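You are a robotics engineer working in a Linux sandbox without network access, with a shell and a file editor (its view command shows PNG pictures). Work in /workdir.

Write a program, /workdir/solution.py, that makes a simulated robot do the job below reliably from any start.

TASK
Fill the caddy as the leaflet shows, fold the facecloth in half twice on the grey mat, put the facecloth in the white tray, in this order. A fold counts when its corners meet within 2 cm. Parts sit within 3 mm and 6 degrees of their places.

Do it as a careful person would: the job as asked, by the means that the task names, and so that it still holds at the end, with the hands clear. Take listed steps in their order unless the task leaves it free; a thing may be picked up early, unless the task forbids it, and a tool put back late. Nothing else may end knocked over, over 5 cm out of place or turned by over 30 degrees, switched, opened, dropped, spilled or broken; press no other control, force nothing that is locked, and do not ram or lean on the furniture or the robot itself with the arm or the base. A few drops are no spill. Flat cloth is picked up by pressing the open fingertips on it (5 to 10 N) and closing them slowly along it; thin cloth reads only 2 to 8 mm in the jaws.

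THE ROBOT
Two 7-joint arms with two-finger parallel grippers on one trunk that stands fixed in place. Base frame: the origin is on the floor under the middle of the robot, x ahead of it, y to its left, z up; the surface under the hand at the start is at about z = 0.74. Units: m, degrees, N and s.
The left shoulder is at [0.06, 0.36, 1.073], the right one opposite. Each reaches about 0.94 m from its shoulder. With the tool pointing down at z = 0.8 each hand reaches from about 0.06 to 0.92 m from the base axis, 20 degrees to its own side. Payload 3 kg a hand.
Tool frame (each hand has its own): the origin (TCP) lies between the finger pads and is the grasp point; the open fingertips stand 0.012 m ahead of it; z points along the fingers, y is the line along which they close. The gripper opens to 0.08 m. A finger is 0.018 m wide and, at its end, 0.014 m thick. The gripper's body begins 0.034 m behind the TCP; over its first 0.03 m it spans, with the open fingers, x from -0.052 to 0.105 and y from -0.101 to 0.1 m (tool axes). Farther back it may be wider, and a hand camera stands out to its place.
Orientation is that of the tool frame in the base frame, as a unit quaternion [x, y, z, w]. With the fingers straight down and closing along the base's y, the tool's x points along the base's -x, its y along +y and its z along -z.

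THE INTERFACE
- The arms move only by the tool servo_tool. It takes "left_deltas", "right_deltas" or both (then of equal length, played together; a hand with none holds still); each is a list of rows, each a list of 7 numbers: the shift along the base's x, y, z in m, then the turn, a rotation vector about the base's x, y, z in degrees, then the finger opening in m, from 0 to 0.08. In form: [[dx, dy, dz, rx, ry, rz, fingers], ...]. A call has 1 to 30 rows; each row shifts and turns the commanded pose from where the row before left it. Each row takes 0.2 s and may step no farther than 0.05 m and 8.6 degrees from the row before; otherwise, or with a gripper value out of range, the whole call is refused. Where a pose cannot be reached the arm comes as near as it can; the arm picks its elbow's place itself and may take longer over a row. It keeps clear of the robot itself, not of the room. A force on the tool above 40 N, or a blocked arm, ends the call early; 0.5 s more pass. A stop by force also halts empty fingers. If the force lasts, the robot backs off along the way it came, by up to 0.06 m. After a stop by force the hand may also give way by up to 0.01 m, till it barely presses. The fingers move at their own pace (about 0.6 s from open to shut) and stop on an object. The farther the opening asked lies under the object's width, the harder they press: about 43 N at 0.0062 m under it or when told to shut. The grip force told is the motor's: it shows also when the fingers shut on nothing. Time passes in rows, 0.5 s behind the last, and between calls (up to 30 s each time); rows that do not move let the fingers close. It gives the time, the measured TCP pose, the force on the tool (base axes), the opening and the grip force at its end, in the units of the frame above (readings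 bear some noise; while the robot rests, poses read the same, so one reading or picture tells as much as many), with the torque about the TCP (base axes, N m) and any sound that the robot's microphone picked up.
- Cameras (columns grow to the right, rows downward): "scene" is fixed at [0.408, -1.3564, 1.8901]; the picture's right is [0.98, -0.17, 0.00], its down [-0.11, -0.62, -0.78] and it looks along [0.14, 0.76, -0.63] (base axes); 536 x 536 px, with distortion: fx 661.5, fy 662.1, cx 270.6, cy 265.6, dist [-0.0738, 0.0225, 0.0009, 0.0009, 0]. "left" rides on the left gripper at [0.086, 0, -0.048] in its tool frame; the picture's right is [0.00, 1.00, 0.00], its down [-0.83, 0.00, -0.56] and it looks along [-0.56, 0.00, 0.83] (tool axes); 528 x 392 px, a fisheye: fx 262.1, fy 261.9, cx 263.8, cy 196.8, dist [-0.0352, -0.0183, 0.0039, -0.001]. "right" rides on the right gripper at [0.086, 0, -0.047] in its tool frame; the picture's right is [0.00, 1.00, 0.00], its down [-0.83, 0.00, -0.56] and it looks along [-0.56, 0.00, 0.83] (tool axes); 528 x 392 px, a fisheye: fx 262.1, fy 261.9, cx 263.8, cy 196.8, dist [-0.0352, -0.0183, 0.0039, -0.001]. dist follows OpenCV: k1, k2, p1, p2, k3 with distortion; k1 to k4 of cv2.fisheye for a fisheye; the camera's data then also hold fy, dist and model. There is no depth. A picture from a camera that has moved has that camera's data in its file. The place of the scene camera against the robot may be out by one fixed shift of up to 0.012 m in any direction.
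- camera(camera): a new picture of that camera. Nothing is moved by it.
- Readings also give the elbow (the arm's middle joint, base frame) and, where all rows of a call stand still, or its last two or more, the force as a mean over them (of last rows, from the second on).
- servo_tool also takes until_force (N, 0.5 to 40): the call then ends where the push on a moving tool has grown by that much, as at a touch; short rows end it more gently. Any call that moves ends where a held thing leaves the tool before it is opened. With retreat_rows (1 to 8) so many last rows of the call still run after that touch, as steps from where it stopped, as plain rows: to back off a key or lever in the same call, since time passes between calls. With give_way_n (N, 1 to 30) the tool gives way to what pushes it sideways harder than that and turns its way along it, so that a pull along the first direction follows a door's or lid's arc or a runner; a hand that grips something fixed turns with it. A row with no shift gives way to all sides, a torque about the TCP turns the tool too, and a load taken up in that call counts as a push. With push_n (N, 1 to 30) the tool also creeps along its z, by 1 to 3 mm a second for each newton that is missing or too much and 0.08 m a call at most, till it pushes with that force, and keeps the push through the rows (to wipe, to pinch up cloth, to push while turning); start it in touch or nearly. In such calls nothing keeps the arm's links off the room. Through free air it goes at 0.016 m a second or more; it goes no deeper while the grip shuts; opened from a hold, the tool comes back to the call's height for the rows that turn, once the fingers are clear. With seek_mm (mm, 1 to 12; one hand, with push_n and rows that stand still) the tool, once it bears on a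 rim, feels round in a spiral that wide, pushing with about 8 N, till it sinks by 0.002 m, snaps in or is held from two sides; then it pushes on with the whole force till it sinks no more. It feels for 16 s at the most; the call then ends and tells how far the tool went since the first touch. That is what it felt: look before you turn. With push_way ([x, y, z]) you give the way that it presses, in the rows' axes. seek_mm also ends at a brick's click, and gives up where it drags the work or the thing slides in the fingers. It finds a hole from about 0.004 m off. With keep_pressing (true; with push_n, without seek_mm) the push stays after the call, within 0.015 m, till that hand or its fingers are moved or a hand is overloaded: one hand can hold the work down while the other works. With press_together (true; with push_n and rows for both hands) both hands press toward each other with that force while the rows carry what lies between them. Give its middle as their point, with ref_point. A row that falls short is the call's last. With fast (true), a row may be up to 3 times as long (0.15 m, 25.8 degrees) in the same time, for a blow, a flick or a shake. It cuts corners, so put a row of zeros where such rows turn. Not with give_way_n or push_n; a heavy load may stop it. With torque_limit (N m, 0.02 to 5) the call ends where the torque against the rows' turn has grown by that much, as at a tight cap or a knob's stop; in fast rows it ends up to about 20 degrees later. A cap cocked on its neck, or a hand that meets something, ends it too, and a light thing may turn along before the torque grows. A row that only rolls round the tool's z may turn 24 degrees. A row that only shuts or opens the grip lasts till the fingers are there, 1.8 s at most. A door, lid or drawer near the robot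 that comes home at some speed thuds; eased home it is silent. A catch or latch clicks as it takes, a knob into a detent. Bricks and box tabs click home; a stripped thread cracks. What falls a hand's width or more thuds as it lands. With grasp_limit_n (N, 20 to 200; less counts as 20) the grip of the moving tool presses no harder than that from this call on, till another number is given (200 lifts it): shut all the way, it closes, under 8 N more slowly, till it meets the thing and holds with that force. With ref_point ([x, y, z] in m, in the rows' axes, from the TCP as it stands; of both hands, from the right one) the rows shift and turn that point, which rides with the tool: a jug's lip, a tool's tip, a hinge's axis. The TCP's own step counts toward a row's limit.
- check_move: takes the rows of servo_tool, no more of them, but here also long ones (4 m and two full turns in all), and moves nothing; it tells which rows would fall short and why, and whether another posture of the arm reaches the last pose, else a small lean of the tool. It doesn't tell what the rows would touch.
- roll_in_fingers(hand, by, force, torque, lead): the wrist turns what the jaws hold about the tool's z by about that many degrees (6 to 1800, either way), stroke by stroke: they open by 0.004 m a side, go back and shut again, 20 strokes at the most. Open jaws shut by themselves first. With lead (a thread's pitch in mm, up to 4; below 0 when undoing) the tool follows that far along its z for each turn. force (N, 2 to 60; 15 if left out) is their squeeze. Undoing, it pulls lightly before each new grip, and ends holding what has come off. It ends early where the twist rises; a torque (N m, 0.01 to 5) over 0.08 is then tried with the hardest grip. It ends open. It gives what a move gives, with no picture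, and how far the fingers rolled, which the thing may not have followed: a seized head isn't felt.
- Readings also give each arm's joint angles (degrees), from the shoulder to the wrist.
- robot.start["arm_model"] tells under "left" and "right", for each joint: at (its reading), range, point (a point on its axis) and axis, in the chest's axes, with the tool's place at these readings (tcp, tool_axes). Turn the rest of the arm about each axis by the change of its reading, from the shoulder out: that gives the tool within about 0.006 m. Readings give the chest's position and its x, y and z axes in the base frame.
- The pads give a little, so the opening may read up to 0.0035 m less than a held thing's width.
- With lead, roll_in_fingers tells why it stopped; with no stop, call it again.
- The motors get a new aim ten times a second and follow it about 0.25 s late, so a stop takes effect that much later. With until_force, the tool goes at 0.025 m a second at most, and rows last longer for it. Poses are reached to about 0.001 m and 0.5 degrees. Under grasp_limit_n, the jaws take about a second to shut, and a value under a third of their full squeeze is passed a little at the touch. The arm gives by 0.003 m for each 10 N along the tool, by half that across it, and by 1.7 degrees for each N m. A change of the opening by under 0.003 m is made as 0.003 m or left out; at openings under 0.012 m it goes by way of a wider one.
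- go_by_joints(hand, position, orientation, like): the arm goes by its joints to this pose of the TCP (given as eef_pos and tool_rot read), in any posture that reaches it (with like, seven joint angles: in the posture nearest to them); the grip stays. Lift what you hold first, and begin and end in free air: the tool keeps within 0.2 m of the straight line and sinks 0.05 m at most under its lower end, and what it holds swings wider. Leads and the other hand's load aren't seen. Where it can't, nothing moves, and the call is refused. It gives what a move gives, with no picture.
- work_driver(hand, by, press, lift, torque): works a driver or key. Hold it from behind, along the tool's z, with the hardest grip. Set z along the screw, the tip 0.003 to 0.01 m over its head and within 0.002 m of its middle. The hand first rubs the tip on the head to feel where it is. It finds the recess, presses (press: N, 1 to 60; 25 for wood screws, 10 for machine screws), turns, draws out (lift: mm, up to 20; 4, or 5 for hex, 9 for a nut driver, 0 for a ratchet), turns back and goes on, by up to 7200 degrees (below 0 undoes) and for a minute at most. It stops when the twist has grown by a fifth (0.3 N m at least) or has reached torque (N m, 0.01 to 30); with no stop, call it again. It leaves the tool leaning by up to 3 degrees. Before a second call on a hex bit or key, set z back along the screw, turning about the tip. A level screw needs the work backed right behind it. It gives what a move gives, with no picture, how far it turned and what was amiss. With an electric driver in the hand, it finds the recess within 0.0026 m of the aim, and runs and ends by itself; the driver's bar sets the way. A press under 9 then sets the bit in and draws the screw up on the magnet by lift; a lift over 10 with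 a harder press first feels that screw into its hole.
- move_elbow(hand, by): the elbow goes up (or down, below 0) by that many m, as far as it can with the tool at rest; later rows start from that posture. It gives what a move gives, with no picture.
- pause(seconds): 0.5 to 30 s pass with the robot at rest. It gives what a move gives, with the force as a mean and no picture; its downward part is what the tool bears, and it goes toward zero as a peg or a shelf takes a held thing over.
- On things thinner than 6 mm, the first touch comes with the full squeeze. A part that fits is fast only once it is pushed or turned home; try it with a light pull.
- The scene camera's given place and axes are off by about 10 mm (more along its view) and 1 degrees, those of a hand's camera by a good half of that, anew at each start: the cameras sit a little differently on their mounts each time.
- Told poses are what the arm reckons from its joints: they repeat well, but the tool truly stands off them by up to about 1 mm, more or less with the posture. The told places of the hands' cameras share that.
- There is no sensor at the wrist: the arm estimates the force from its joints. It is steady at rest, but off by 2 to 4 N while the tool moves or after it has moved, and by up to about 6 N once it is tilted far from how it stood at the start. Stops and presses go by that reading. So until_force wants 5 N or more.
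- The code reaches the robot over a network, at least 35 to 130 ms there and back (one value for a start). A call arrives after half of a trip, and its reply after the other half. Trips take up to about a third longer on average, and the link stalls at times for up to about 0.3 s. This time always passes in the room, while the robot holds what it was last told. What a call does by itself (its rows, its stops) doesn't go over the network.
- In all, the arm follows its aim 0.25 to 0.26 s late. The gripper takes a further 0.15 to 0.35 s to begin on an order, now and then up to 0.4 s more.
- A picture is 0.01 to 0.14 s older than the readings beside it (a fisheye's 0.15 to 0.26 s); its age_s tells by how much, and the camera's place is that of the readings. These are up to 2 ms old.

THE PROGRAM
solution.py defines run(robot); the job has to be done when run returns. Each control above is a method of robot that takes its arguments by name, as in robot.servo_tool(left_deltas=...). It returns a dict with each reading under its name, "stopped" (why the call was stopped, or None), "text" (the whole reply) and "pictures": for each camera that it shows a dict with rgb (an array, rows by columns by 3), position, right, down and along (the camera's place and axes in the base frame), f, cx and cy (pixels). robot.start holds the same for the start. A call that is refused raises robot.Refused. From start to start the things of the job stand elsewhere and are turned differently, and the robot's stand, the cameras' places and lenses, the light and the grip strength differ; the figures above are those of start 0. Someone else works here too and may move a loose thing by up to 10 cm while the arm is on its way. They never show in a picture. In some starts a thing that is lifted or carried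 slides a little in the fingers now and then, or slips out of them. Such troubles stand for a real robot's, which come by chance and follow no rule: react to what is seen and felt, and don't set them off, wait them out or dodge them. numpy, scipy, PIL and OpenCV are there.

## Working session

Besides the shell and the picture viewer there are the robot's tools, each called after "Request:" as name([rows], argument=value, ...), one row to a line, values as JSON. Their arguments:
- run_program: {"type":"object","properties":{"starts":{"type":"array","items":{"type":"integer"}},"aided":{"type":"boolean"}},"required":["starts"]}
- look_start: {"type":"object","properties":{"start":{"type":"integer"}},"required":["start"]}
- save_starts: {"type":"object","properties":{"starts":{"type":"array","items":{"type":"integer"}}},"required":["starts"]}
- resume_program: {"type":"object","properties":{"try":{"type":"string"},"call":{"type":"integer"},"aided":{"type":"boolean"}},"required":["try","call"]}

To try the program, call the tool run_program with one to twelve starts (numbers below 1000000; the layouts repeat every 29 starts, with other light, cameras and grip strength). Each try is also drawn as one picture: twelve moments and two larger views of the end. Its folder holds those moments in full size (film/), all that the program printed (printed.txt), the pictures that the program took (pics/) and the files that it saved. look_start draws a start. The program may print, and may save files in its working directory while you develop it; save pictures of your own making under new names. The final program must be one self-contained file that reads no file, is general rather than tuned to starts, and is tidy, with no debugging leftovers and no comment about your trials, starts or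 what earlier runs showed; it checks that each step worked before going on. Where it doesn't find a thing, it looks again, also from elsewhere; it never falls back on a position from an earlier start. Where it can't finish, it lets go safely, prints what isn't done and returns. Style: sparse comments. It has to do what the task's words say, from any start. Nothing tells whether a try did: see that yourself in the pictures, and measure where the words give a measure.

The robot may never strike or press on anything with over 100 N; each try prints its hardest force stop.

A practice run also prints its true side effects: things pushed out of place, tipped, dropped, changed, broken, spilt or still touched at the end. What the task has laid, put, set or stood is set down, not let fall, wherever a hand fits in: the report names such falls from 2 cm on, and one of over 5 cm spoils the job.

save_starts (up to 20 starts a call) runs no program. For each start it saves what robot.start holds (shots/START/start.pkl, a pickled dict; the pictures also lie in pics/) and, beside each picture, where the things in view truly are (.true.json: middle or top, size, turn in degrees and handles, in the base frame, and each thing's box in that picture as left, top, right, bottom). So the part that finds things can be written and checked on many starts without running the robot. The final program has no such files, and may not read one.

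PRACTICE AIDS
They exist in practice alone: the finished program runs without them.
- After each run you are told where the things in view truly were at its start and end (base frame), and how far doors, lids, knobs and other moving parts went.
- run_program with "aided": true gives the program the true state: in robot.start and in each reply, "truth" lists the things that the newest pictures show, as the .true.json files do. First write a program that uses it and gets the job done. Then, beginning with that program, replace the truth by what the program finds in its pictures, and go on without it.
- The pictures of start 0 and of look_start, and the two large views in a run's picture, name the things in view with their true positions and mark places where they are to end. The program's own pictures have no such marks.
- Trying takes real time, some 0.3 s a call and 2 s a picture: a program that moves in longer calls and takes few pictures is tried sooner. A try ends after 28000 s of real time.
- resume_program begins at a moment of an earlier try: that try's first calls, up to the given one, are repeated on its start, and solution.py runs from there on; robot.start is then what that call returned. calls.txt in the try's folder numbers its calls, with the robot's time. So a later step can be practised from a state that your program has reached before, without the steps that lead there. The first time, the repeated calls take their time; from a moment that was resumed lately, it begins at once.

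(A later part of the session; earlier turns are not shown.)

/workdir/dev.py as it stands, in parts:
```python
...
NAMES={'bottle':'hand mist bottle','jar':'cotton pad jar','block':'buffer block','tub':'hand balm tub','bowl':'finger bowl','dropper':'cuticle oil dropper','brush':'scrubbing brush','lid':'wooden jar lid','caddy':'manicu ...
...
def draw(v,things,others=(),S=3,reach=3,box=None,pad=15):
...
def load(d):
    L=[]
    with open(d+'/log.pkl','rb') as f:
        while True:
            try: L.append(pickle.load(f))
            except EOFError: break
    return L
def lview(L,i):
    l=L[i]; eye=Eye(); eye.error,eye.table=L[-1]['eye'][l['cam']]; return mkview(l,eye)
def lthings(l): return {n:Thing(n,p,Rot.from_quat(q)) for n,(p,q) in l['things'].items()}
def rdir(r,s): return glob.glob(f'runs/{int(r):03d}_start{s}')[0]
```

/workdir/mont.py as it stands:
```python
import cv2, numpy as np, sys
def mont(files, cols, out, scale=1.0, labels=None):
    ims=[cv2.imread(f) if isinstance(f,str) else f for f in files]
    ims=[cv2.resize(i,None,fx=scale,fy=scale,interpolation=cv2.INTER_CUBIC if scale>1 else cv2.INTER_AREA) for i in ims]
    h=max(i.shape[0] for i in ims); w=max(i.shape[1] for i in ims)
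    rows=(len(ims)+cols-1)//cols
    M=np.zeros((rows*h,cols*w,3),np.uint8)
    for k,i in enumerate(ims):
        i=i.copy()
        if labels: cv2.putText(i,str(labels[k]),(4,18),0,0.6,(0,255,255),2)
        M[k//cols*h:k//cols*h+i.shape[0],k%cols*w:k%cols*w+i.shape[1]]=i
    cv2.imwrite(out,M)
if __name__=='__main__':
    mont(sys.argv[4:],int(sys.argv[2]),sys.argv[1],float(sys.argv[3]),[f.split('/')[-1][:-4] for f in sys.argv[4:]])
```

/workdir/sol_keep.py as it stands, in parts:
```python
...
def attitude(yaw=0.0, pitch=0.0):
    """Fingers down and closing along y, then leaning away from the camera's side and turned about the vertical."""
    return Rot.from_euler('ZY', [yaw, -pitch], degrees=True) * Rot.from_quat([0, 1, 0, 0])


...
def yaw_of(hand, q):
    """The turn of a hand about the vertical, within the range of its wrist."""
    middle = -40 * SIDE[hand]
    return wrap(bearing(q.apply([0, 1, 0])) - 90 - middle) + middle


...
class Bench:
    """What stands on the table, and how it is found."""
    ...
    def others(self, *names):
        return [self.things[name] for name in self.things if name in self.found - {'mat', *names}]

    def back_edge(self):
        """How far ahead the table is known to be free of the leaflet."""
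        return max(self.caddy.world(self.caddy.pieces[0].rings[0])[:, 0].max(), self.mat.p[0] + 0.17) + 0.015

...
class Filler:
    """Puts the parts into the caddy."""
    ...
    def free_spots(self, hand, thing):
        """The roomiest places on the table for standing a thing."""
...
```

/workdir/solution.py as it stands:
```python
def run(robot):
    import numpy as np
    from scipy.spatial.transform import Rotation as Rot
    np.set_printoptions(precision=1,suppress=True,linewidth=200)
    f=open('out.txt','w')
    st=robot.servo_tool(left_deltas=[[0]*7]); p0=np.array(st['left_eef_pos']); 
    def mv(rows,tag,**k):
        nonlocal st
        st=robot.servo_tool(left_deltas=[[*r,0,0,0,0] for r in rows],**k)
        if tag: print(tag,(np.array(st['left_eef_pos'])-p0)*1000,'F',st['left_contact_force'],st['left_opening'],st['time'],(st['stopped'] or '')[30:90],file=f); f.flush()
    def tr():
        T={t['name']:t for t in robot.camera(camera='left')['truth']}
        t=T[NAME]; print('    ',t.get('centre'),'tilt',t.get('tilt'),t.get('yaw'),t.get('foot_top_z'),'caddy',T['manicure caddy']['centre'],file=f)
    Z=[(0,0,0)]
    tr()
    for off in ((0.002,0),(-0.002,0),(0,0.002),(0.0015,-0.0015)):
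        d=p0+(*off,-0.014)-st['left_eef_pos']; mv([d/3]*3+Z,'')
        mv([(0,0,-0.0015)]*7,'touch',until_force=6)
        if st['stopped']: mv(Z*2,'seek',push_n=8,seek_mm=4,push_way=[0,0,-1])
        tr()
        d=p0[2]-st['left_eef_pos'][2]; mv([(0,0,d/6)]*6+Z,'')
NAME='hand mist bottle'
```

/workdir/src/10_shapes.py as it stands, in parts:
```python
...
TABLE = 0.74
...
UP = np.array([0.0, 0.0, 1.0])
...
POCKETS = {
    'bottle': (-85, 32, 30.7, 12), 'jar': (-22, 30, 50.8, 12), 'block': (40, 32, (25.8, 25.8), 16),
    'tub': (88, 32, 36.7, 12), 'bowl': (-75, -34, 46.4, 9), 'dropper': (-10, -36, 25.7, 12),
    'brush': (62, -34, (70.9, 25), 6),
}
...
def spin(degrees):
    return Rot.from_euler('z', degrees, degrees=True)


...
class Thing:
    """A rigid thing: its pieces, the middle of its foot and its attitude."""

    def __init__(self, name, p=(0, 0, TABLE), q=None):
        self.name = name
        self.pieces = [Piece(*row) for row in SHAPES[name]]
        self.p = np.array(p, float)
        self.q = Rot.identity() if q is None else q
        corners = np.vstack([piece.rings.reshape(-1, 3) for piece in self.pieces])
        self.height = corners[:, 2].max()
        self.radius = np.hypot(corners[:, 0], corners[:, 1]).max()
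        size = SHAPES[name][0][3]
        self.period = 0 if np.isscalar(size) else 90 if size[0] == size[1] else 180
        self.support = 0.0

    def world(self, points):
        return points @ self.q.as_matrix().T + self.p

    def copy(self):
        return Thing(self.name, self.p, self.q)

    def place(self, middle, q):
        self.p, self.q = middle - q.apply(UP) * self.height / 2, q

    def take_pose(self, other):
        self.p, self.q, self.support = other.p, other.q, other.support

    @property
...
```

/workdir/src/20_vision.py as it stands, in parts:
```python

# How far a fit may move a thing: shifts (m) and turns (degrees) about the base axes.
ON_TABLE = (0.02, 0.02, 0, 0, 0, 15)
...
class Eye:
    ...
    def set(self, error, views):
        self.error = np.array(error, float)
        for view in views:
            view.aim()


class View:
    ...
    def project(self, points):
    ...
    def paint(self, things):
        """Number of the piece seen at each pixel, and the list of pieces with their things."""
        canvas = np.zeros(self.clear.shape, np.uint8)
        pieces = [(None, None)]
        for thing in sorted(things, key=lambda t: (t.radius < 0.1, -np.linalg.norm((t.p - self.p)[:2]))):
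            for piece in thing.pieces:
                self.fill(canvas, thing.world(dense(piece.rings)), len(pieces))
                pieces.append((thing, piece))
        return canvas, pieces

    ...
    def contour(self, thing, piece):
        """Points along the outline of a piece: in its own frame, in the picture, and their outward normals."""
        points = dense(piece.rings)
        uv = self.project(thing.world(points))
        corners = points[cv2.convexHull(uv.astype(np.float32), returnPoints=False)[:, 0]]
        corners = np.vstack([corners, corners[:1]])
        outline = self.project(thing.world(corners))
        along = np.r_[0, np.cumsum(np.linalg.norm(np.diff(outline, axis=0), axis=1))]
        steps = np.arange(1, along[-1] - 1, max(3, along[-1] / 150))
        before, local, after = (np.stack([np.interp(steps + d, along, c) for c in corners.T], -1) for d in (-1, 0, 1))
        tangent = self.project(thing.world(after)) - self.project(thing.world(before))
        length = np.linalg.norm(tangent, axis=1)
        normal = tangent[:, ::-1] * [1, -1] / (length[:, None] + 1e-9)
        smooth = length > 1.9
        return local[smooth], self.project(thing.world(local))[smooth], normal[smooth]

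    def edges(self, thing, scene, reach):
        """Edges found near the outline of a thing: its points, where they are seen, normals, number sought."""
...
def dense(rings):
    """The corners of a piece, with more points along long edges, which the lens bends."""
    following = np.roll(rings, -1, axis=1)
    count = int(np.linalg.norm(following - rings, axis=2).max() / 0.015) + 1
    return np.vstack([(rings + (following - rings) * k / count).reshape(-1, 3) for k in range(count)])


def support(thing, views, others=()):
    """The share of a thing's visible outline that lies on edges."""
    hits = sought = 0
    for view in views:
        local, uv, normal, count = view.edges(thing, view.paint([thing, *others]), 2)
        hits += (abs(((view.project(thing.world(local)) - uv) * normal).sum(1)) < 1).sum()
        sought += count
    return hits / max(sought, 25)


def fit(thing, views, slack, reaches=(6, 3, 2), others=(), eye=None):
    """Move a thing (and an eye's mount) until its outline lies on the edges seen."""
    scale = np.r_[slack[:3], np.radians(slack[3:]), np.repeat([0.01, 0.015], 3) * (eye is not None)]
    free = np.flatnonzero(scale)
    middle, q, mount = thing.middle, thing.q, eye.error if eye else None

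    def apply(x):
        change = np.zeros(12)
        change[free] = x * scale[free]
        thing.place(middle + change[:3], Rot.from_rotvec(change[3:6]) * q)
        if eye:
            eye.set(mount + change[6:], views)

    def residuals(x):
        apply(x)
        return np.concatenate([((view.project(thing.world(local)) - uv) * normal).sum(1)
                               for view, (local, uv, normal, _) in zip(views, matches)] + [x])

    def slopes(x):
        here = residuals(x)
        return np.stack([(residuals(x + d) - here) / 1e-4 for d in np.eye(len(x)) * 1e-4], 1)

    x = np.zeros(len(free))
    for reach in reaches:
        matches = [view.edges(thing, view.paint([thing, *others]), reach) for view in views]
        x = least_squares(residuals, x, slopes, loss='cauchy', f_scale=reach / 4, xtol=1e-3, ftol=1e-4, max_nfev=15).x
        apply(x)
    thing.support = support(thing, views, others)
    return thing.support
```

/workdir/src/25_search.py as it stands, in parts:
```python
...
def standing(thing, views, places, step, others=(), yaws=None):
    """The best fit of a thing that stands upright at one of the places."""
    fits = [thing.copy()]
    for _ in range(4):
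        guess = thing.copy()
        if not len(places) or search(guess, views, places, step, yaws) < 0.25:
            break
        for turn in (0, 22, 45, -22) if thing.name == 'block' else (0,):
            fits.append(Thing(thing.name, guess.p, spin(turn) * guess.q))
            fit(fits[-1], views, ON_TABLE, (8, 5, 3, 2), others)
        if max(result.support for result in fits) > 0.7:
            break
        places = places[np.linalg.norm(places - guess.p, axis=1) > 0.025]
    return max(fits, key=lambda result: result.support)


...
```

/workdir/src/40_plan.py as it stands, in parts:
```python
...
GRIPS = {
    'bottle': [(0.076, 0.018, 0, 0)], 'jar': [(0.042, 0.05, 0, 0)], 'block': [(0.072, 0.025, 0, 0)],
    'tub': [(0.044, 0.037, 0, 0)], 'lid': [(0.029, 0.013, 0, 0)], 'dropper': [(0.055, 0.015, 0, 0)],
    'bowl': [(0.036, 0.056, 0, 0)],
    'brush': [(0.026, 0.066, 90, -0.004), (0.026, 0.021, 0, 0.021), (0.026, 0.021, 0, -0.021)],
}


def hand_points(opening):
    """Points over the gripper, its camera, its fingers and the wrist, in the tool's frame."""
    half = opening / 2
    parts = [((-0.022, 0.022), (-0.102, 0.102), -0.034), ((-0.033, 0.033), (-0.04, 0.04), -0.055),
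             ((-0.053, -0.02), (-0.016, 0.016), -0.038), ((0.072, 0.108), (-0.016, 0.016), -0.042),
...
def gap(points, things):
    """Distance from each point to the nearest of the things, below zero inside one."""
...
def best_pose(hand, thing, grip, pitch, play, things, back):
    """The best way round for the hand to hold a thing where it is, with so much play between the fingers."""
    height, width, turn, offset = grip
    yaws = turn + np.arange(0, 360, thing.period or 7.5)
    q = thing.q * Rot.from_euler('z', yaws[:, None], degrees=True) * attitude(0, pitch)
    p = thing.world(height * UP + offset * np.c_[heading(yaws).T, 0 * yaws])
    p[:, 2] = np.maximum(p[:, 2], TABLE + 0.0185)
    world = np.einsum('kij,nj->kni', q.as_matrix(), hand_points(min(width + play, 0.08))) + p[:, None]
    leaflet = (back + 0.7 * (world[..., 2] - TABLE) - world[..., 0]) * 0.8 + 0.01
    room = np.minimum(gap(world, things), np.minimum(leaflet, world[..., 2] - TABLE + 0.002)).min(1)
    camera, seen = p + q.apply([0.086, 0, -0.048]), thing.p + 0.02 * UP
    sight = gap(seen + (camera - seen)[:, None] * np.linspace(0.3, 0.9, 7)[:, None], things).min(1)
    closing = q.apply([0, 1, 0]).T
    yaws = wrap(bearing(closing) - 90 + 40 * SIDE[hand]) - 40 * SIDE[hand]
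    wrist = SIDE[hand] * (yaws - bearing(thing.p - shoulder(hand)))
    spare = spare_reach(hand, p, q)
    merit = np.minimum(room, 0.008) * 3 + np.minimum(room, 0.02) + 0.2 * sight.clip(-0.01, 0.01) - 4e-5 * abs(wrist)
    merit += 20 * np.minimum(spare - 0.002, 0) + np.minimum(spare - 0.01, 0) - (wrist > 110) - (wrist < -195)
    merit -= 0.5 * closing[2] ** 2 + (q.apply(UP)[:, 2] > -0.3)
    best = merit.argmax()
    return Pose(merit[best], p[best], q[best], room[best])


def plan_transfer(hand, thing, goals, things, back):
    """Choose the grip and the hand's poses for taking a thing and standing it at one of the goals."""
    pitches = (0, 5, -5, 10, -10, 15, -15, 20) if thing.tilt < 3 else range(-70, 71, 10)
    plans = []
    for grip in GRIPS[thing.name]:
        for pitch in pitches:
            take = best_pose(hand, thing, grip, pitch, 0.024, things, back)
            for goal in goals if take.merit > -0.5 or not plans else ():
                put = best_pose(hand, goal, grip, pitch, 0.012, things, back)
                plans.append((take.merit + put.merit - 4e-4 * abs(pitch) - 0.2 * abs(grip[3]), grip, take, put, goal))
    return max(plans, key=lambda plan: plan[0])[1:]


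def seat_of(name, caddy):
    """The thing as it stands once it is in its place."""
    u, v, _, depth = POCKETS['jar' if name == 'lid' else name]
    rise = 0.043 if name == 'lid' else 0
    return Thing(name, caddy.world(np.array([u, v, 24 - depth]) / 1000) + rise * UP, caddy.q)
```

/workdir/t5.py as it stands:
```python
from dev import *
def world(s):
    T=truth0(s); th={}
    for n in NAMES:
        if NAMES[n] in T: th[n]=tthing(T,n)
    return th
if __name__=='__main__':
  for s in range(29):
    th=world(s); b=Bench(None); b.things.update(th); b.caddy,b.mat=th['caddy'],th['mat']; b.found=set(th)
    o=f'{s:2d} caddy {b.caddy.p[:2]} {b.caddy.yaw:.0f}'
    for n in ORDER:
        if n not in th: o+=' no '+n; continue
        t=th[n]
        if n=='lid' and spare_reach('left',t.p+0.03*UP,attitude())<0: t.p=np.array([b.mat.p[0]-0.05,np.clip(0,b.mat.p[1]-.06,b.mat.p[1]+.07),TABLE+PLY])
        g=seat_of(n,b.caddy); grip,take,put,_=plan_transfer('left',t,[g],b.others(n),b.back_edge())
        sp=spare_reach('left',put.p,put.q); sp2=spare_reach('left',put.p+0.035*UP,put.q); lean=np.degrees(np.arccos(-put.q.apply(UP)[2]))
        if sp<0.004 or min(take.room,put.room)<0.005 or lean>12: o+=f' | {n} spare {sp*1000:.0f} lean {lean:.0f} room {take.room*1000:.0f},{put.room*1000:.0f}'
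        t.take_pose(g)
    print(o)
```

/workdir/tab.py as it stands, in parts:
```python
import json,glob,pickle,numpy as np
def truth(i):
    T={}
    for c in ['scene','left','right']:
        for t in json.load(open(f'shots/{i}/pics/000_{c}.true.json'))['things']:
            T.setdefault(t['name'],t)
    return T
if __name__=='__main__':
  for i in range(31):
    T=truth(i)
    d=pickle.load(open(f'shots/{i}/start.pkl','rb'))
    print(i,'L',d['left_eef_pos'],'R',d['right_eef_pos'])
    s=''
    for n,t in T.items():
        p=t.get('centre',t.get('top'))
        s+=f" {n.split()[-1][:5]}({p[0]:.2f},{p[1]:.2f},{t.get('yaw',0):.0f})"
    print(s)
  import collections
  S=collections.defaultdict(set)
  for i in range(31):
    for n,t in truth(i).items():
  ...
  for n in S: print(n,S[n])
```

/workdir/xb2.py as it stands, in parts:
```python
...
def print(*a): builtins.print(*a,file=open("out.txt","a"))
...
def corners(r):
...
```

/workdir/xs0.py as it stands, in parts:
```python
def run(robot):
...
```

```bash
cd /workdir; cat runs/048_start3/out.txt | cut -c1-330; (cat xs0.py; echo "NAME='cotton pad jar'") > solution.py
```

```text
     [0.807, 0.168, 0.824] tilt 0 -6.0 [0.781, 0.866] caddy [0.776, 0.211, 0.752]
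touch [  2.7  -0.2 -17.4] F [-0.2, 0.8, -0.1] 0.0179 168.6 the force on the tool changed by as much as was asked; the c
seek [ -2.6  -1.1 -33.2] F [0.4, 0.1, -0.1] 0.0179 175.4 it sank and bears again, or is held from two sides; the comm
     [0.805, 0.167, 0.791] tilt 0 -6.0 [0.748, 0.833] caddy [0.776, 0.211, 0.752]
touch [ -1.5  -0.3 -24.6] F [0.6, -0.7, 0.0] 0.0179 181.1 
     [0.806, 0.168, 0.799] tilt 0 -6.0 [0.757, 0.842] caddy [0.776, 0.211, 0.752]
touch [  0.5   2.2 -17.3] F [1.3, 0.1, 0.2] 0.0179 186.5 the force on the tool changed by as much as was asked; the c
seek [ -2.9  -1.  -33.1] F [-0.2, -0.8, -0.4] 0.0179 193.1 it sank and bears again, or is held from two sides; the comm
     [0.804, 0.167, 0.791] tilt 1 -6.0 [0.748, 0.833] caddy [0.776, 0.211, 0.752]
touch [  1.3  -1.2 -24.9] F [0.1, 0.7, 0.1] 0.0179 198.8 
     [0.808, 0.167, 0.799] tilt 1 -6.0 [0.756, 0.841] caddy [0.776, 0.211, 0.752]
```

Request:
resume_program(try="044_start3", call=55, aided=true)

```text
start 3: the program ran to its end; ended at 155 s after 21 calls; force stops 0; side effects: mc jar is still touched; picture: runs/049_start3/film.png
truly, at the start (base frame, m): manicure caddy middle [0.776, 0.211, 0.752], turned -96.0 degrees; hand mist bottle middle [0.568, 0.383, 0.783], turned 156.0 degrees; cotton pad jar middle [0.571, 0.227, 0.765], turned 38.0 degrees; buffer block middle [0.747, 0.382, 0.782], turned 96.0 degrees; hand balm tub middle [0.645, 0.261, 0.766], turned 168.0 degrees; finger bowl middle [0.561, 0.314, 0.757], turned -100.0 degrees; cuticle oil dropper middle [0.657, 0.135, 0.775], turned 173.0 degrees; scrubbing brush middle [0.562, 0.109, 0.752], turned -53.0 degrees; wooden jar lid middle [0.581, -0.396, 0.753], turned -5.0 degrees; facecloth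 middle [0.739, -0.105, 0.743], its own corners [[0.591, 0.05, 0.743], [0.594, -0.252, 0.743], [0.878, -0.254, 0.743], [0.874, 0.047, 0.744]], 100% lying open; grey mat top [0.695, -0.11, 0.74], turned -90.0 degrees; tray top [0.822, -0.437, 0.744], turned -79.0 degrees
truly, at the end (base frame, m): manicure caddy middle [0.777, 0.213, 0.752], turned -96.0 degrees; hand mist bottle middle [0.817, 0.295, 0.794], turned 147.0 degrees; cotton pad jar middle [0.808, 0.232, 0.807], turned -66.0 degrees; buffer block middle [0.747, 0.382, 0.782], turned 96.0 degrees; hand balm tub middle [0.645, 0.261, 0.766], turned 168.0 degrees; finger bowl middle [0.561, 0.314, 0.757], turned -100.0 degrees; cuticle oil dropper middle [0.657, 0.135, 0.775], turned 173.0 degrees; scrubbing brush middle [0.562, 0.109, 0.752], turned -53.0 degrees; wooden jar lid middle [0.581, -0.396, 0.753], turned -5.0 degrees; facecloth middle [0.739, -0.105, 0.743], its own corners [[0.591, 0.05, 0.743], [0.594, -0.252, 0.743], [0.878, -0.254, 0.743], [0.874, 0.047, 0.744]], 100% lying open; grey mat top [0.695, -0.11, 0.74], turned -90.0 degrees; tray top [0.822, -0.437, 0.744], turned -79.0 degrees; manicure leaflet middle [1.049, -0.035, 0.873], turned -92.0 degrees; white tray middle [0.822, -0.437, 0.755], turned -79.0 degrees
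```

```bash
cd /workdir; cat runs/049_start3/out.txt | cut -c1-330; (cat xs0.py; echo "NAME='hand mist bottle'") > solution.py
```

```text
     [0.809, 0.229, 0.807] tilt 0 -66.0 [0.782, 0.832] caddy [0.776, 0.211, 0.752]
touch [  2.5   0.5 -17.7] F [-0.4, -0.5, -0.8] 0.0491 109.1 the force on the tool changed by as much as was asked; the c
seek [  1.7   4.7 -28.9] F [0.0, -1.0, -0.8] 0.049 118.8 it sank and bears again, or is held from two sides; the comm
     [0.811, 0.233, 0.778] tilt 3 -67.0 [0.752, 0.804] caddy [0.779, 0.213, 0.752]
touch [ -1.4  -0.5 -17.5] F [-0.2, -1.8, -0.1] 0.049 124.4 the force on the tool changed by as much as was asked; the c
seek [  0.6   3.3 -29.9] F [0.2, -1.6, 1.6] 0.049 133.3 it sank and bears again, or is held from two sides; the comm
     [0.81, 0.233, 0.777] tilt 0 -67.0 [0.752, 0.802] caddy [0.778, 0.213, 0.752]
touch [  0.6   2.6 -24.1] F [2.8, 1.4, 1.0] 0.049 139.0 
     [0.81, 0.232, 0.783] tilt 0 -67.0 [0.758, 0.808] caddy [0.778, 0.213, 0.752]
touch [  1.5  -0.9 -18.2] F [-0.4, 0.3, -0.7] 0.049 144.5 the force on the tool changed by as much as was asked; the c
seek [ -1.6   3.4 -29.3] F [-0.9, 1.3, 0.3] 0.0489 152.7 it sank and bears again, or is held from two sides; the comm
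     [0.808, 0.232, 0.778] tilt 3 -66.0 [0.752, 0.804] caddy [0.777, 0.213, 0.752]
```

Request:
resume_program(try="044_start3", call=35, aided=true)

```text
start 3: the program ran to its end; ended at 153 s after 22 calls; force stops 0; side effects: mc spray is still touched; picture: runs/050_start3/film.png
truly, at the start (base frame, m): manicure caddy middle [0.776, 0.211, 0.752], turned -96.0 degrees; hand mist bottle middle [0.568, 0.383, 0.783], turned 156.0 degrees; cotton pad jar middle [0.571, 0.227, 0.765], turned 38.0 degrees; buffer block middle [0.747, 0.382, 0.782], turned 96.0 degrees; hand balm tub middle [0.645, 0.261, 0.766], turned 168.0 degrees; finger bowl middle [0.561, 0.314, 0.757], turned -100.0 degrees; cuticle oil dropper middle [0.657, 0.135, 0.775], turned 173.0 degrees; scrubbing brush middle [0.562, 0.109, 0.752], turned -53.0 degrees; wooden jar lid middle [0.581, -0.396, 0.753], turned -5.0 degrees; facecloth middle [0.739, -0.105, 0.743], its own corners [[0.591, 0.05, 0.743], [0.594, -0.252, 0.743], [0.878, -0.254, 0.743], [0.874, 0.047, 0.744]], 100% lying open; grey mat top [0.695, -0.11, 0.74], turned -90.0 degrees; tray top [0.822, -0.437, 0.744], turned -79.0 degrees
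truly, at the end (base frame, m): manicure caddy middle [0.776, 0.211, 0.752], turned -96.0 degrees; hand mist bottle middle [0.813, 0.292, 0.82], turned 175.0 degrees; cotton pad jar middle [0.571, 0.227, 0.765], turned 38.0 degrees; buffer block middle [0.747, 0.382, 0.782], turned 96.0 degrees; hand balm tub middle [0.645, 0.261, 0.766], turned 168.0 degrees; finger bowl middle [0.561, 0.314, 0.757], turned -100.0 degrees; cuticle oil dropper middle [0.657, 0.135, 0.775], turned 173.0 degrees; scrubbing brush middle [0.562, 0.109, 0.752], turned -53.0 degrees; wooden jar lid middle [0.581, -0.396, 0.753], turned -5.0 degrees; facecloth middle [0.739, -0.105, 0.743], its own corners [[0.591, 0.05, 0.743], [0.594, -0.252, 0.743], [0.878, -0.254, 0.743], [0.874, 0.047, 0.744]], 100% lying open; grey mat top [0.695, -0.11, 0.74], turned -90.0 degrees; tray top [0.822, -0.437, 0.744], turned -79.0 degrees; manicure leaflet middle [1.049, -0.035, 0.873], turned -92.0 degrees; white tray middle [0.822, -0.437, 0.755], turned -79.0 degrees
```

```bash
cd /workdir; cat runs/050_start3/out.txt | cut -c1-330
```

```text
     [0.817, 0.293, 0.824] tilt 0 147.0 [0.781, 0.867] caddy [0.776, 0.211, 0.752]
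touch [  1.8  -0.3 -18. ] F [-0.8, -0.2, -0.4] 0.0184 78.1 the force on the tool changed by as much as was asked; the c
seek [  1.1  -0.8 -30.1] F [0.5, 0.4, 0.2] 0.0184 82.2 it sank and bears again, or is held from two sides; the comm
     [0.817, 0.292, 0.794] tilt 1 147.0 [0.751, 0.837] caddy [0.776, 0.211, 0.752]
touch [ -1.9  -0.9 -17.4] F [0.2, -0.4, 0.2] 0.0184 87.5 the force on the tool changed by as much as was asked; the c
seek [ -1.5   0.7 -18.7] F [1.0, -5.4, 8.3] 0.0186 104.8 
     [0.814, 0.293, 0.807] tilt 2 158.0 [0.763, 0.85] caddy [0.776, 0.211, 0.752]
touch [  0.4   1.8 -18.5] F [0.4, -0.1, -0.4] 0.0185 110.6 the force on the tool changed by as much as was asked; the c
seek [  0.9   3.5 -18.2] F [-3.2, -0.6, 7.7] 0.0184 127.9 
     [0.811, 0.297, 0.808] tilt 13 166.0 [0.762, 0.853] caddy [0.776, 0.211, 0.752]
touch [  1.4  -1.2 -18.8] F [0.2, -1.3, 0.5] 0.0184 133.6 the force on the tool changed by as much as was asked; the c
seek [  1.5  -1.1 -19.1] F [2.1, 1.7, 7.7] 0.0186 150.8 
     [0.815, 0.292, 0.806] tilt 7 173.0 [0.762, 0.851] caddy [0.776, 0.211, 0.752]
```

```bash
cd /workdir; python3 - <<'E'
import re
def sub(f,a,b,n=1):
    s=open(f).read(); assert s.count(a)>=1,(f,a); open(f,'w').write(s.replace(a,b) if n==0 else s.replace(a,b,n))
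f='src/10_shapes.py'
sub(f,'''    """A rigid thing: its pieces, the middle of its foot and its attitude."""

    def __init__(self, name, p=(0, 0, TABLE), q=None):
        self.name = name
''','''    """A rigid thing: its pieces, the middle of its foot, its attitude and how deep it is sunk in a pocket."""

    def __init__(self, name, p=(0, 0, TABLE), q=None, sunk=0.0):
        self.name, self.sunk = name, sunk
''')
sub(f,'''        return Thing(self.name, self.p, self.q)
''','''        return Thing(self.name, self.p, self.q, self.sunk)

    def exposed(self, piece):
        """The corners of a piece above the pocket's rim, with more points along long edges, which a lens bends."""
        rings = np.maximum(piece.rings, [-1, -1, self.sunk])
        following = np.roll(rings, -1, axis=1)
        count = int(np.linalg.norm(following - rings, axis=2).max() / 0.015) + 1
        return np.vstack([(rings + (following - rings) * k / count).reshape(-1, 3) for k in range(count)])
''')
sub(f,'''        self.p, self.q, self.support = other.p, other.q, other.support
''','''        self.p, self.q, self.sunk, self.support = other.p, other.q, other.sunk, other.support
''')
f='src/20_vision.py'
s=open(f).read()
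s=s.replace('thing.world(dense(piece.rings))','thing.world(thing.exposed(piece))').replace('points = dense(piece.rings)','points = thing.exposed(piece)')
s=re.sub(r'def dense\(rings\):.*?\n\n\n','',s,flags=re.S)
s=s.replace('''        local, uv, normal, count = view.edges(thing, view.paint([thing, *others]), 2)
        hits += (abs(((view.project(thing.world(local)) - uv) * normal).sum(1)) < 1).sum()
''','''        pixels = np.clip(0.18 / np.linalg.norm(thing.middle - view.p), 1, 2)
        local, uv, normal, count = view.edges(thing, view.paint([thing, *others]), 2 if pixels < 1.3 else 3)
        hits += (abs(((view.project(thing.world(local)) - uv) * normal).sum(1)) < pixels).sum()
''')
s=s.replace('''others=(), eye=None):
    """Move a thing''','''others=(), eye=None, axes=Rot.identity()):
    """Move a thing''')
s=s.replace("thing.place(middle + change[:3], Rot.from_rotvec(change[3:6]) * q)","thing.place(middle + axes.apply(change[:3]), Rot.from_rotvec(axes.apply(change[3:6])) * q)")
s=s.replace("# How far a fit may move a thing: shifts (m) and turns (degrees) about the base axes.","# How far a fit may move a thing: shifts (m) along and turns (degrees) about three axes.")
open(f,'w').write(s)
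f='src/25_search.py'
sub(f,'''    fits = [thing.copy()]
    for _ in range(4):
        guess = thing.copy()
''','''    fits = [Thing(thing.name)]
    for _ in range(4):
        guess = Thing(thing.name)
''')
f='src/40_plan.py'
sub(f,'''    rise = 0.043 if name == 'lid' else 0
    return Thing(name, caddy.world(np.array([u, v, 24 - depth]) / 1000) + rise * UP, caddy.q)''','''    foot = caddy.world(np.array([u, v, 24 - depth]) / 1000)
    return Thing(name, foot + 0.043 * UP, caddy.q, 0.0069) if name == 'lid' else Thing(name, foot, caddy.q, depth / 1000)''')
E
cat > t11.py <<'E'
from dev import *
rng=np.random.default_rng(0)
def check(th,v,others,ax):
    near,slid=th.copy(),th.copy()
    fit(near,[v],(0.001,0,0,0,0,0),(3,2),others,axes=ax)
    fit(slid,[v],(0.005,0,0.008,0,8,0),(16,8,4,3,2),others,axes=ax)
    return near,slid
R={}
for r,s in ((44,3),(44,4),(44,8),(44,10),(44,0)):
    L=load(rdir(r,s)); seen=set()
    for i,l in enumerate(L):
        if l['tag'] not in('seat','set_down') or L[i-1]['tag']!='take': continue
        n=l['thing']; v=lview(L,i); T=lthings(l); t={a['name']:a for a in l['truth']}.get(NAMES[n])
        if t is None: continue
        th=T[n]; h=l['cam']; ax=spin(yaw_of(h,v.tool[1])); others=[x for k,x in T.items() if k not in(n,'mat')]
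        for k,x in T.items():
            if k in POCKETS and abs(x.p[2]-seat_of(k,T['caddy']).p[2])<0.001: x.sunk=POCKETS[k][3]/1000
        g=th.world(GRIPS[n][0][0]*UP); y=ax.apply([0,1,0]); th.p=th.p+y*((v.tool[0]-g)@y)
        e=lambda x: ax.inv().apply(x.middle-t['centre'])*1000
        a,b=check(th,v,others,ax); o=f'{s} {i:3d} {n:7s} nom {e(th)[0]:4.1f} {support(th,[v],others):.2f} near {e(a)[0]:4.1f} {a.support:.2f} slid {e(b)[0]:5.1f} {e(b)[2]:5.1f} t{b.tilt:2.0f} {b.support:.2f}'
        for dz,pit in ((0.007,0),(0,8)):
            w=th.copy(); piv=v.tool[0]; rot=Rot.from_rotvec(y*np.radians(pit)); w.p=piv+rot.apply(w.p-piv)+dz*UP; w.q=rot*w.q
            a,b=check(w,v,others,ax); o+=f' || {a.support:.2f} {b.support:.2f} {e(b)[0]:5.1f} {e(b)[2]:5.1f} t{b.tilt:2.0f}'
        R.setdefault(n,[]).append(o)
for n in R: print('\n'.join(R[n][:7]))
E
python3 t11.py
```

```text
3  14 bottle  nom -0.4 0.98 near -0.0 0.97 slid   0.1  -0.5 t 0 0.98 || 0.53 0.98   0.1  -0.4 t 0 || 0.49 0.98   0.1  -0.4 t 0
4  14 bottle  nom  0.1 0.99 near  0.3 0.98 slid   0.3  -0.8 t 0 0.98 || 0.53 0.98   0.3  -0.8 t 0 || 0.56 0.98   0.3  -0.8 t 0
8  14 bottle  nom  1.8 0.88 near  1.7 0.88 slid   2.6  -0.8 t 1 0.92 || 0.55 0.92   2.6  -0.8 t 1 || 0.54 0.92   2.7  -0.9 t 1
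10  14 bottle  nom -0.6 0.83 near  0.1 0.95 slid   1.1  -1.8 t 1 0.94 || 0.52 0.94   1.1  -1.8 t 1 || 0.54 0.94   1.1  -1.8 t 1
0  14 bottle  nom -1.0 0.86 near -1.2 0.90 slid  -1.3  -0.5 t 0 0.93 || 0.54 0.93  -1.3  -0.5 t 0 || 0.58 0.92  -1.4  -0.5 t 0
3  19 jar     nom -0.8 0.79 near -0.3 0.85 slid  -0.5  -0.8 t 3 0.83 || 0.49 0.87  -0.0  -0.4 t 0 || 0.72 0.85  -0.5  -0.8 t 3
4  24 jar     nom -0.4 0.95 near -0.6 0.95 slid  -0.4  -1.0 t 0 0.96 || 0.44 0.96  -0.4  -1.0 t 0 || 0.64 0.96  -0.4  -1.0 t 0
8  19 jar     nom  1.6 0.71 near  1.5 0.69 slid   0.9   1.0 t 3 0.67 || 0.49 0.46 190.2 -28.7 t11 || 0.72 0.66   0.8   1.0 t 3
10  23 jar     nom -1.2 0.86 near -1.3 0.86 slid  -0.6  -1.8 t 2 0.80 || 0.61 0.77  -0.4  -2.0 t 1 || 0.55 0.84  -0.6  -2.0 t 2
0  19 jar     nom -1.1 0.90 near -1.0 0.92 slid  -0.7  -0.0 t 0 0.93 || 0.56 0.93  -0.7  -0.0 t 0 || 0.56 0.93  -0.7  -0.0 t 0
3  24 tub     nom -0.7 0.94 near -0.1 0.80 slid  -0.6  -0.0 t 1 0.90 || 0.39 0.91  -0.6   0.1 t 1 || 0.48 0.90  -0.7   0.1 t 1
4  30 tub     nom  0.6 0.68 near -0.1 0.81 slid   2.1  -1.8 t 2 0.77 || 0.40 0.77   2.1  -1.9 t 2 || 0.56 0.77   2.1  -1.9 t 2
8  24 tub     nom  0.9 0.66 near  0.8 0.66 slid   2.2  -0.9 t 1 0.91 || 0.45 0.92   2.2  -0.9 t 1 || 0.55 0.86   3.8  -2.1 t 3
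10  28 tub     nom -1.1 0.72 near -0.9 0.70 slid   4.4  -6.3 t 4 0.77 || 0.26 0.71   4.5  -6.4 t 5 || 0.57 0.73   4.4  -6.3 t 5
0  24 tub     nom -0.8 0.83 near -1.2 0.87 slid  -1.8   0.1 t 1 0.90 || 0.44 0.89  -1.8   0.1 t 1 || 0.47 0.89  -1.9   0.2 t 1
3  29 block   nom  0.4 0.63 near  0.6 0.68 slid  24.5 -36.5 t 4 0.70 || 0.36 0.53   0.7   0.7 t 2 || 0.69 0.75  23.4 -31.6 t 8
4  35 block   nom  0.8 0.35 near  1.2 0.41 slid  32.5 -35.3 t 8 0.61 || 0.34 0.70  32.8 -36.8 t 6 || 0.25 0.61  32.6 -35.7 t 8
8  30 block   nom  0.3 0.73 near  0.2 0.70 slid  35.4 -41.0 t 6 0.51 || 0.63 0.52  33.6 -37.1 t 2 || 0.59 0.54  31.4 -31.8 t 3
10  33 block   nom -0.7 0.59 near -0.6 0.59 slid  22.0 -33.8 t 2 0.68 || 0.55 0.67  21.9 -33.8 t 2 || 0.28 0.65  21.4 -30.4 t 5
0  29 block   nom  1.0 0.40 near  1.1 0.40 slid  15.6 -18.2 t 2 0.77 || 0.48 0.73  15.5 -18.1 t 2 || 0.76 0.38  -3.3  -0.4 t 8
0  66 block   nom  0.9 0.50 near  1.6 0.54 slid  13.8 -20.1 t 3 0.82 || 0.37 0.69  15.9 -23.3 t 3 || 0.39 0.68  15.6 -18.9 t 8
3  34 lid     nom  0.4 0.63 near  0.5 0.64 slid  -1.3  -0.3 t 1 0.53 || 0.36 0.61  -0.9  -0.4 t 5 || 0.53 0.60   2.0  -2.9 t 2
3  38 lid     nom  0.4 0.89 near  0.0 0.90 slid   0.3  -0.5 t 1 0.89 || 0.58 0.89   0.3  -0.4 t 1 || 0.54 0.89   0.3  -0.4 t 1
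4  40 lid     nom -1.0 0.76 near -0.9 0.79 slid  -2.9   1.8 t 3 0.82 || 0.53 0.59   1.4  -6.7 t21 || 0.47 0.65   1.4  -6.1 t 5
4  44 lid     nom  0.2 0.89 near -0.0 0.77 slid  -0.0  -0.7 t 1 0.77 || 0.47 0.91   0.1  -0.8 t 1 || 0.52 0.78   2.1  -5.4 t 7
8  41 lid     nom  0.3 0.63 near  0.7 0.78 slid   5.3  -7.3 t18 0.58 || 0.42 0.59   3.0  -4.6 t17 || 0.43 0.59   5.0  -7.2 t19
8  55 lid     nom  2.7 0.43 near  1.5 0.82 slid  -2.4   5.3 t18 0.71 || 0.62 0.84  -1.2   3.0 t 5 || 0.71 0.66  -2.6   5.2 t12
8  77 lid     nom  2.9 0.50 near  1.3 0.82 slid  -0.6   2.2 t13 0.65 || 0.49 0.72   0.1   1.8 t10 || 0.71 0.70  -0.0   1.8 t 9
3  43 brush   nom -0.2 0.92 near  0.0 1.00 slid   0.2   0.3 t 1 1.00 || 0.12 0.80   0.2   0.1 t 1 || 0.76 0.88   0.5  -0.4 t 8
3  56 brush   nom  0.1 0.92 near -0.4 0.97 slid  -0.5  -0.1 t 0 0.97 || 0.24 1.00  -0.6   0.0 t 0 || 0.97 0.97  -0.5  -0.2 t 1
4  49 brush   nom -0.4 0.91 near -1.1 1.00 slid  -0.4  -1.0 t 7 1.00 || 0.28 0.98  -0.5  -0.7 t 6 || 0.98 0.97  -0.2  -1.2 t 8
4  61 brush   nom -0.4 0.98 near -0.2 1.00 slid  -0.6  -0.4 t 0 0.98 || 0.14 1.00  -0.6  -0.3 t 0 || 0.67 1.00  -0.2  -0.8 t 3
4  74 brush   nom -0.8 1.00 near -0.7 1.00 slid  -0.8  -0.6 t 0 1.00 || 0.34 1.00  -0.8  -0.7 t 0 || 0.73 1.00  -0.3  -1.3 t 4
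8  82 brush   nom  0.5 0.91 near  0.3 0.87 slid   0.4   0.3 t 2 0.93 || 0.36 0.88   0.4   0.1 t 3 || 0.91 0.87   0.5  -0.0 t 1
10  47 brush   nom -1.2 0.48 near -1.2 0.48 slid   0.3  -0.6 t 1 0.40 || 0.08 0.08   0.3   6.4 t 0 || 0.40 0.48   0.4  -0.7 t 0
3  61 dropper nom -0.6 0.94 near -0.5 0.94 slid  -0.2  -1.6 t 0 0.92 || 0.53 0.92  -0.2  -1.6 t 0 || 0.76 0.92  -0.2  -1.6 t 0
4  79 dropper nom  0.1 0.91 near  0.5 0.92 slid  -0.3  -0.4 t 0 0.89 || 0.51 0.87  -0.3  -0.3 t 0 || 0.66 0.93   0.5  -1.3 t 0
8  88 dropper nom  0.3 0.92 near  0.9 0.90 slid  -0.3  -0.3 t 0 0.93 || 0.62 0.94  -0.4  -0.1 t 0 || 0.76 0.94  -0.5  -0.0 t 0
4  84 bowl    nom -1.5 0.77 near -1.0 0.76 slid  10.6 -20.9 t 2 0.48 || 0.57 0.68  -5.2   5.1 t 1 || 0.51 0.59  -4.5  -0.8 t 6
8  93 bowl    nom -0.0 0.78 near  0.2 0.80 slid  -0.2   0.2 t 0 0.77 || 0.62 0.66  -0.4   3.3 t 4 || 0.52 0.68  -4.5  -1.3 t 8
```

```bash
cd /workdir; cat > t10.py <<'E'
from dev import *
ims=[]
for s,i,n in ((3,29,'block'),(4,35,'block'),(0,29,'block'),(8,41,'lid')):
    L=load(rdir(44,s)); v=lview(L,i); T=lthings(L[i])
    ims.append(draw(v,[T[n]],[t for k,t in T.items() if k not in(n,'mat')],S=2,pad=25))
mont(ims,4,'v/a.png')
E
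python3 t10.py
```

```text
(no output)
```

View /workdir/v/a.png

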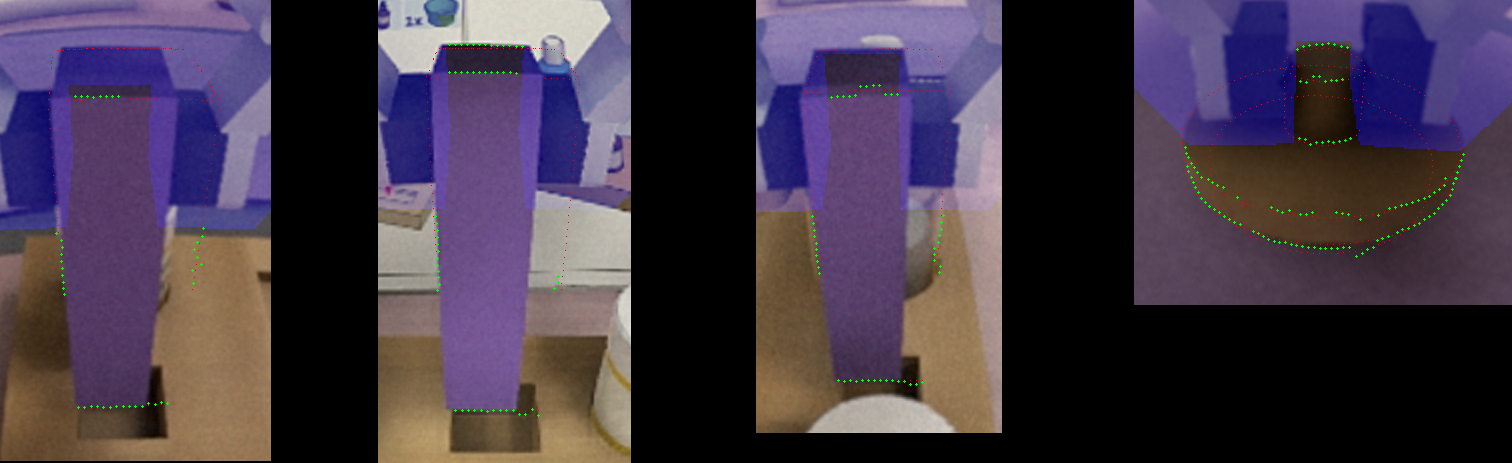

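```bash
cd /workdir; cp -r src src_old1; python3 - <<'E'
def sub(f,a,b):
    s=open(f).read(); assert s.count(a)==1,(f,a,s.count(a)); open(f,'w').write(s.replace(a,b))
f='src/20_vision.py'
sub(f,'''        tangent = self.project(thing.world(after)) - self.project(thing.world(before))
        length = np.linalg.norm(tangent, axis=1)
        normal = tangent[:, ::-1] * [1, -1] / (length[:, None] + 1e-9)
        smooth = length > 1.9
        return local[smooth], self.project(thing.world(local))[smooth], normal[smooth]
''','''        a, b, c = (self.project(thing.world(points)) for points in (before, local, after))
        length = np.linalg.norm(c - a, axis=1)
        normal = (c - a)[:, ::-1] * [1, -1] / (length[:, None] + 1e-9)
        smooth = length > 0.95 * (np.linalg.norm(b - a, axis=1) + np.linalg.norm(c - b, axis=1))
        return local[smooth], b[smooth], normal[smooth]
''')
f='src/40_plan.py'
sub(f,'''    'brush': [(0.026, 0.066, 90, -0.004), (0.026, 0.021, 0, 0.021), (0.026, 0.021, 0, -0.021)],
}
''','''    'brush': [(0.026, 0.066, 90, -0.004), (0.026, 0.021, 0, 0.021), (0.026, 0.021, 0, -0.021)],
}
FALLEN_GRIPS = {
    'bottle': [(0.048, 0.03, 0, 0)], 'jar': [(0.032, 0.05, 0, 0)], 'block': [(0.05, 0.025, 0, 0)],
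    'tub': [(0.032, 0.037, 0, 0)], 'lid': [(0.014, 0.052, 0, 0)], 'dropper': [(0.032, 0.025, 0, 0)],
    'bowl': [(0.03, 0.054, 0, 0)], 'brush': [(0.014, 0.07, 90, 0)],
}
''')
sub(f,'''    p[:, 2] = np.maximum(p[:, 2], TABLE + 0.0185)
''','''    p[:, 2] = np.maximum(p[:, 2], max(thing.points()[:, 2].min(), TABLE) + 0.0185)
''')
sub(f,'''    pitches = (0, 5, -5, 10, -10, 15, -15, 20) if thing.tilt < 3 else range(-70, 71, 10)
    plans = []
    for grip in GRIPS[thing.name]:
''','''    pitches = (0, 5, -5, 10, -10, 15, -15, 20) if thing.tilt < 3 else range(-70, 71, 10)
    plans = []
    for grip in GRIPS[thing.name] + FALLEN_GRIPS[thing.name] * int(thing.tilt > 20):
''')
f='src/10_shapes.py'
sub(f,'''    def place(self, middle, q):''','''    def points(self):
        return self.world(np.vstack([piece.rings.reshape(-1, 3) for piece in self.pieces]))

    def place(self, middle, q):''')
sub(f,'''        corners = np.vstack([piece.rings.reshape(-1, 3) for piece in self.pieces])
        self.height = corners[:, 2].max()
        self.radius = np.hypot(corners[:, 0], corners[:, 1]).max()
''','''        self.corners = np.vstack([piece.rings.reshape(-1, 3) for piece in self.pieces])
        self.height = self.corners[:, 2].max()
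        self.radius = np.hypot(*self.corners[:, :2].T).max()
''')
sub(f,'''    def points(self):
        return self.world(np.vstack([piece.rings.reshape(-1, 3) for piece in self.pieces]))
''','''    def points(self):
        return self.world(self.corners)
''')
E
cat > t12.py <<'E'
from t5 import *
rng=np.random.default_rng(1)
for n in ORDER:
    res=[]
    for k in range(12):
        s=int(rng.integers(29)); th=world(s); b=Bench(None); b.things.update(th); b.caddy,b.mat=th['caddy'],th['mat']; b.found=set(th)
        for m in ORDER[:ORDER.index(n)]: th[m].take_pose(seat_of(m,b.caddy))
        t=th[n]
        while True:
            t.q=spin(rng.uniform(0,360))*Rot.from_euler('x',90 if n!='lid' else 150,degrees=True); t.place(np.array([rng.uniform(.56,.75),rng.uniform(.05,.5),0.8]),t.q)
            t.p[2]-=t.points()[:,2].min()-TABLE
            if gap(t.points(),b.others(n)).min()>0.002: break
        grip,take,put,goal=plan_transfer('left',t,Filler(b).free_spots('left',t),b.others(n),b.back_edge())
        ln=lambda q: np.degrees(np.arccos(np.clip(-q.apply(UP)[2],-1,1)))
        res.append(f'{grip[0]*1000:.0f}:{take.room*1000:.0f},{put.room*1000:.0f}/{ln(take.q):.0f}'+('!' if min(take.merit,put.merit)<-0.1 else ''))
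    print(n,' '.join(res))
E
time python3 t12.py
```

```text
Still running in the background as job /tmp/bash_jobs.1000/0eecde8653f2 (pid 8836).
```

```bash
cd /workdir; cat /tmp/bash_jobs.1000/0eecde8653f2/stdout; kill -- -$(cat /tmp/bash_jobs.1000/0eecde8653f2/pid)
```

```text
bottle 76:5,41/20 76:1,41/21 76:4,41/50 76:4,27/40 48:3,22/30 76:2,22/40 48:-2,13/50 48:-9,23/30 48:2,23/30 48:4,13/50 76:4,41/50 76:2,22/20
jar 42:9,17/30 42:11,12/50 42:9,17/30 42:9,17/30 42:4,17/31 42:-17,17/30 42:4,17/31 42:4,7/20 32:9,7/30 42:-11,7/50 42:4,7/21 42:9,17/30
tub 32:3,12/30 44:6,9/20 44:1,-36/20! 44:6,9/20 44:3,19/30 44:-7,19/30 44:-2,9/20 44:4,14/50 44:1,9/50 44:4,9/50 44:6,14/20 44:4,14/50
block 72:4,37/50 72:4,37/50 50:-2,25/30 50:-4,15/20 50:-2,25/30 72:4,37/50 72:4,37/50 50:4,15/50 72:-2,37/20 72:4,37/50 72:4,37/50 72:-2,23/40
lid 29:-81,-6/81! 29:-81,-6/81! 29:-79,-6/80! 29:-82,-6/82! 29:-79,-6/80! 29:-79,-6/80! 29:-79,-6/80! 29:-83,-6/84! 29:-79,-6/80! 29:-79,-6/80! 29:-79,-6/80! 29:-83,-1/84!
brush 26:-6,10/60 26:5,-45/30! 26:-6,10/60 26:-6,10/60 26:3,1/30 26:-6,10/60 26:-2,-9/20 26:3,6/30 26:1,1/30 14:-8,3/60 26:3,1/30 14:0,-16/50
dropper 55:-2,20/20 55:5,-16/30 32:1,7/30 55:-2,20/20 55:-3,30/30 55:4,20/50 55:5,20/20 55:5,20/20 55:5,20/20 55:4,20/50 55:4,20/50 55:4,20/50
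bowl 36:-8,23/70 36:7,1/20 36:12,11/30 36:0,20/60 36:11,11/30 36:5,-18/40 36:12,11/30 36:12,11/30 36:3,20/60 36:12,11/30 36:1,-35/30! 36:-9,1/21
bash: kill: (-8836) - No such process
```

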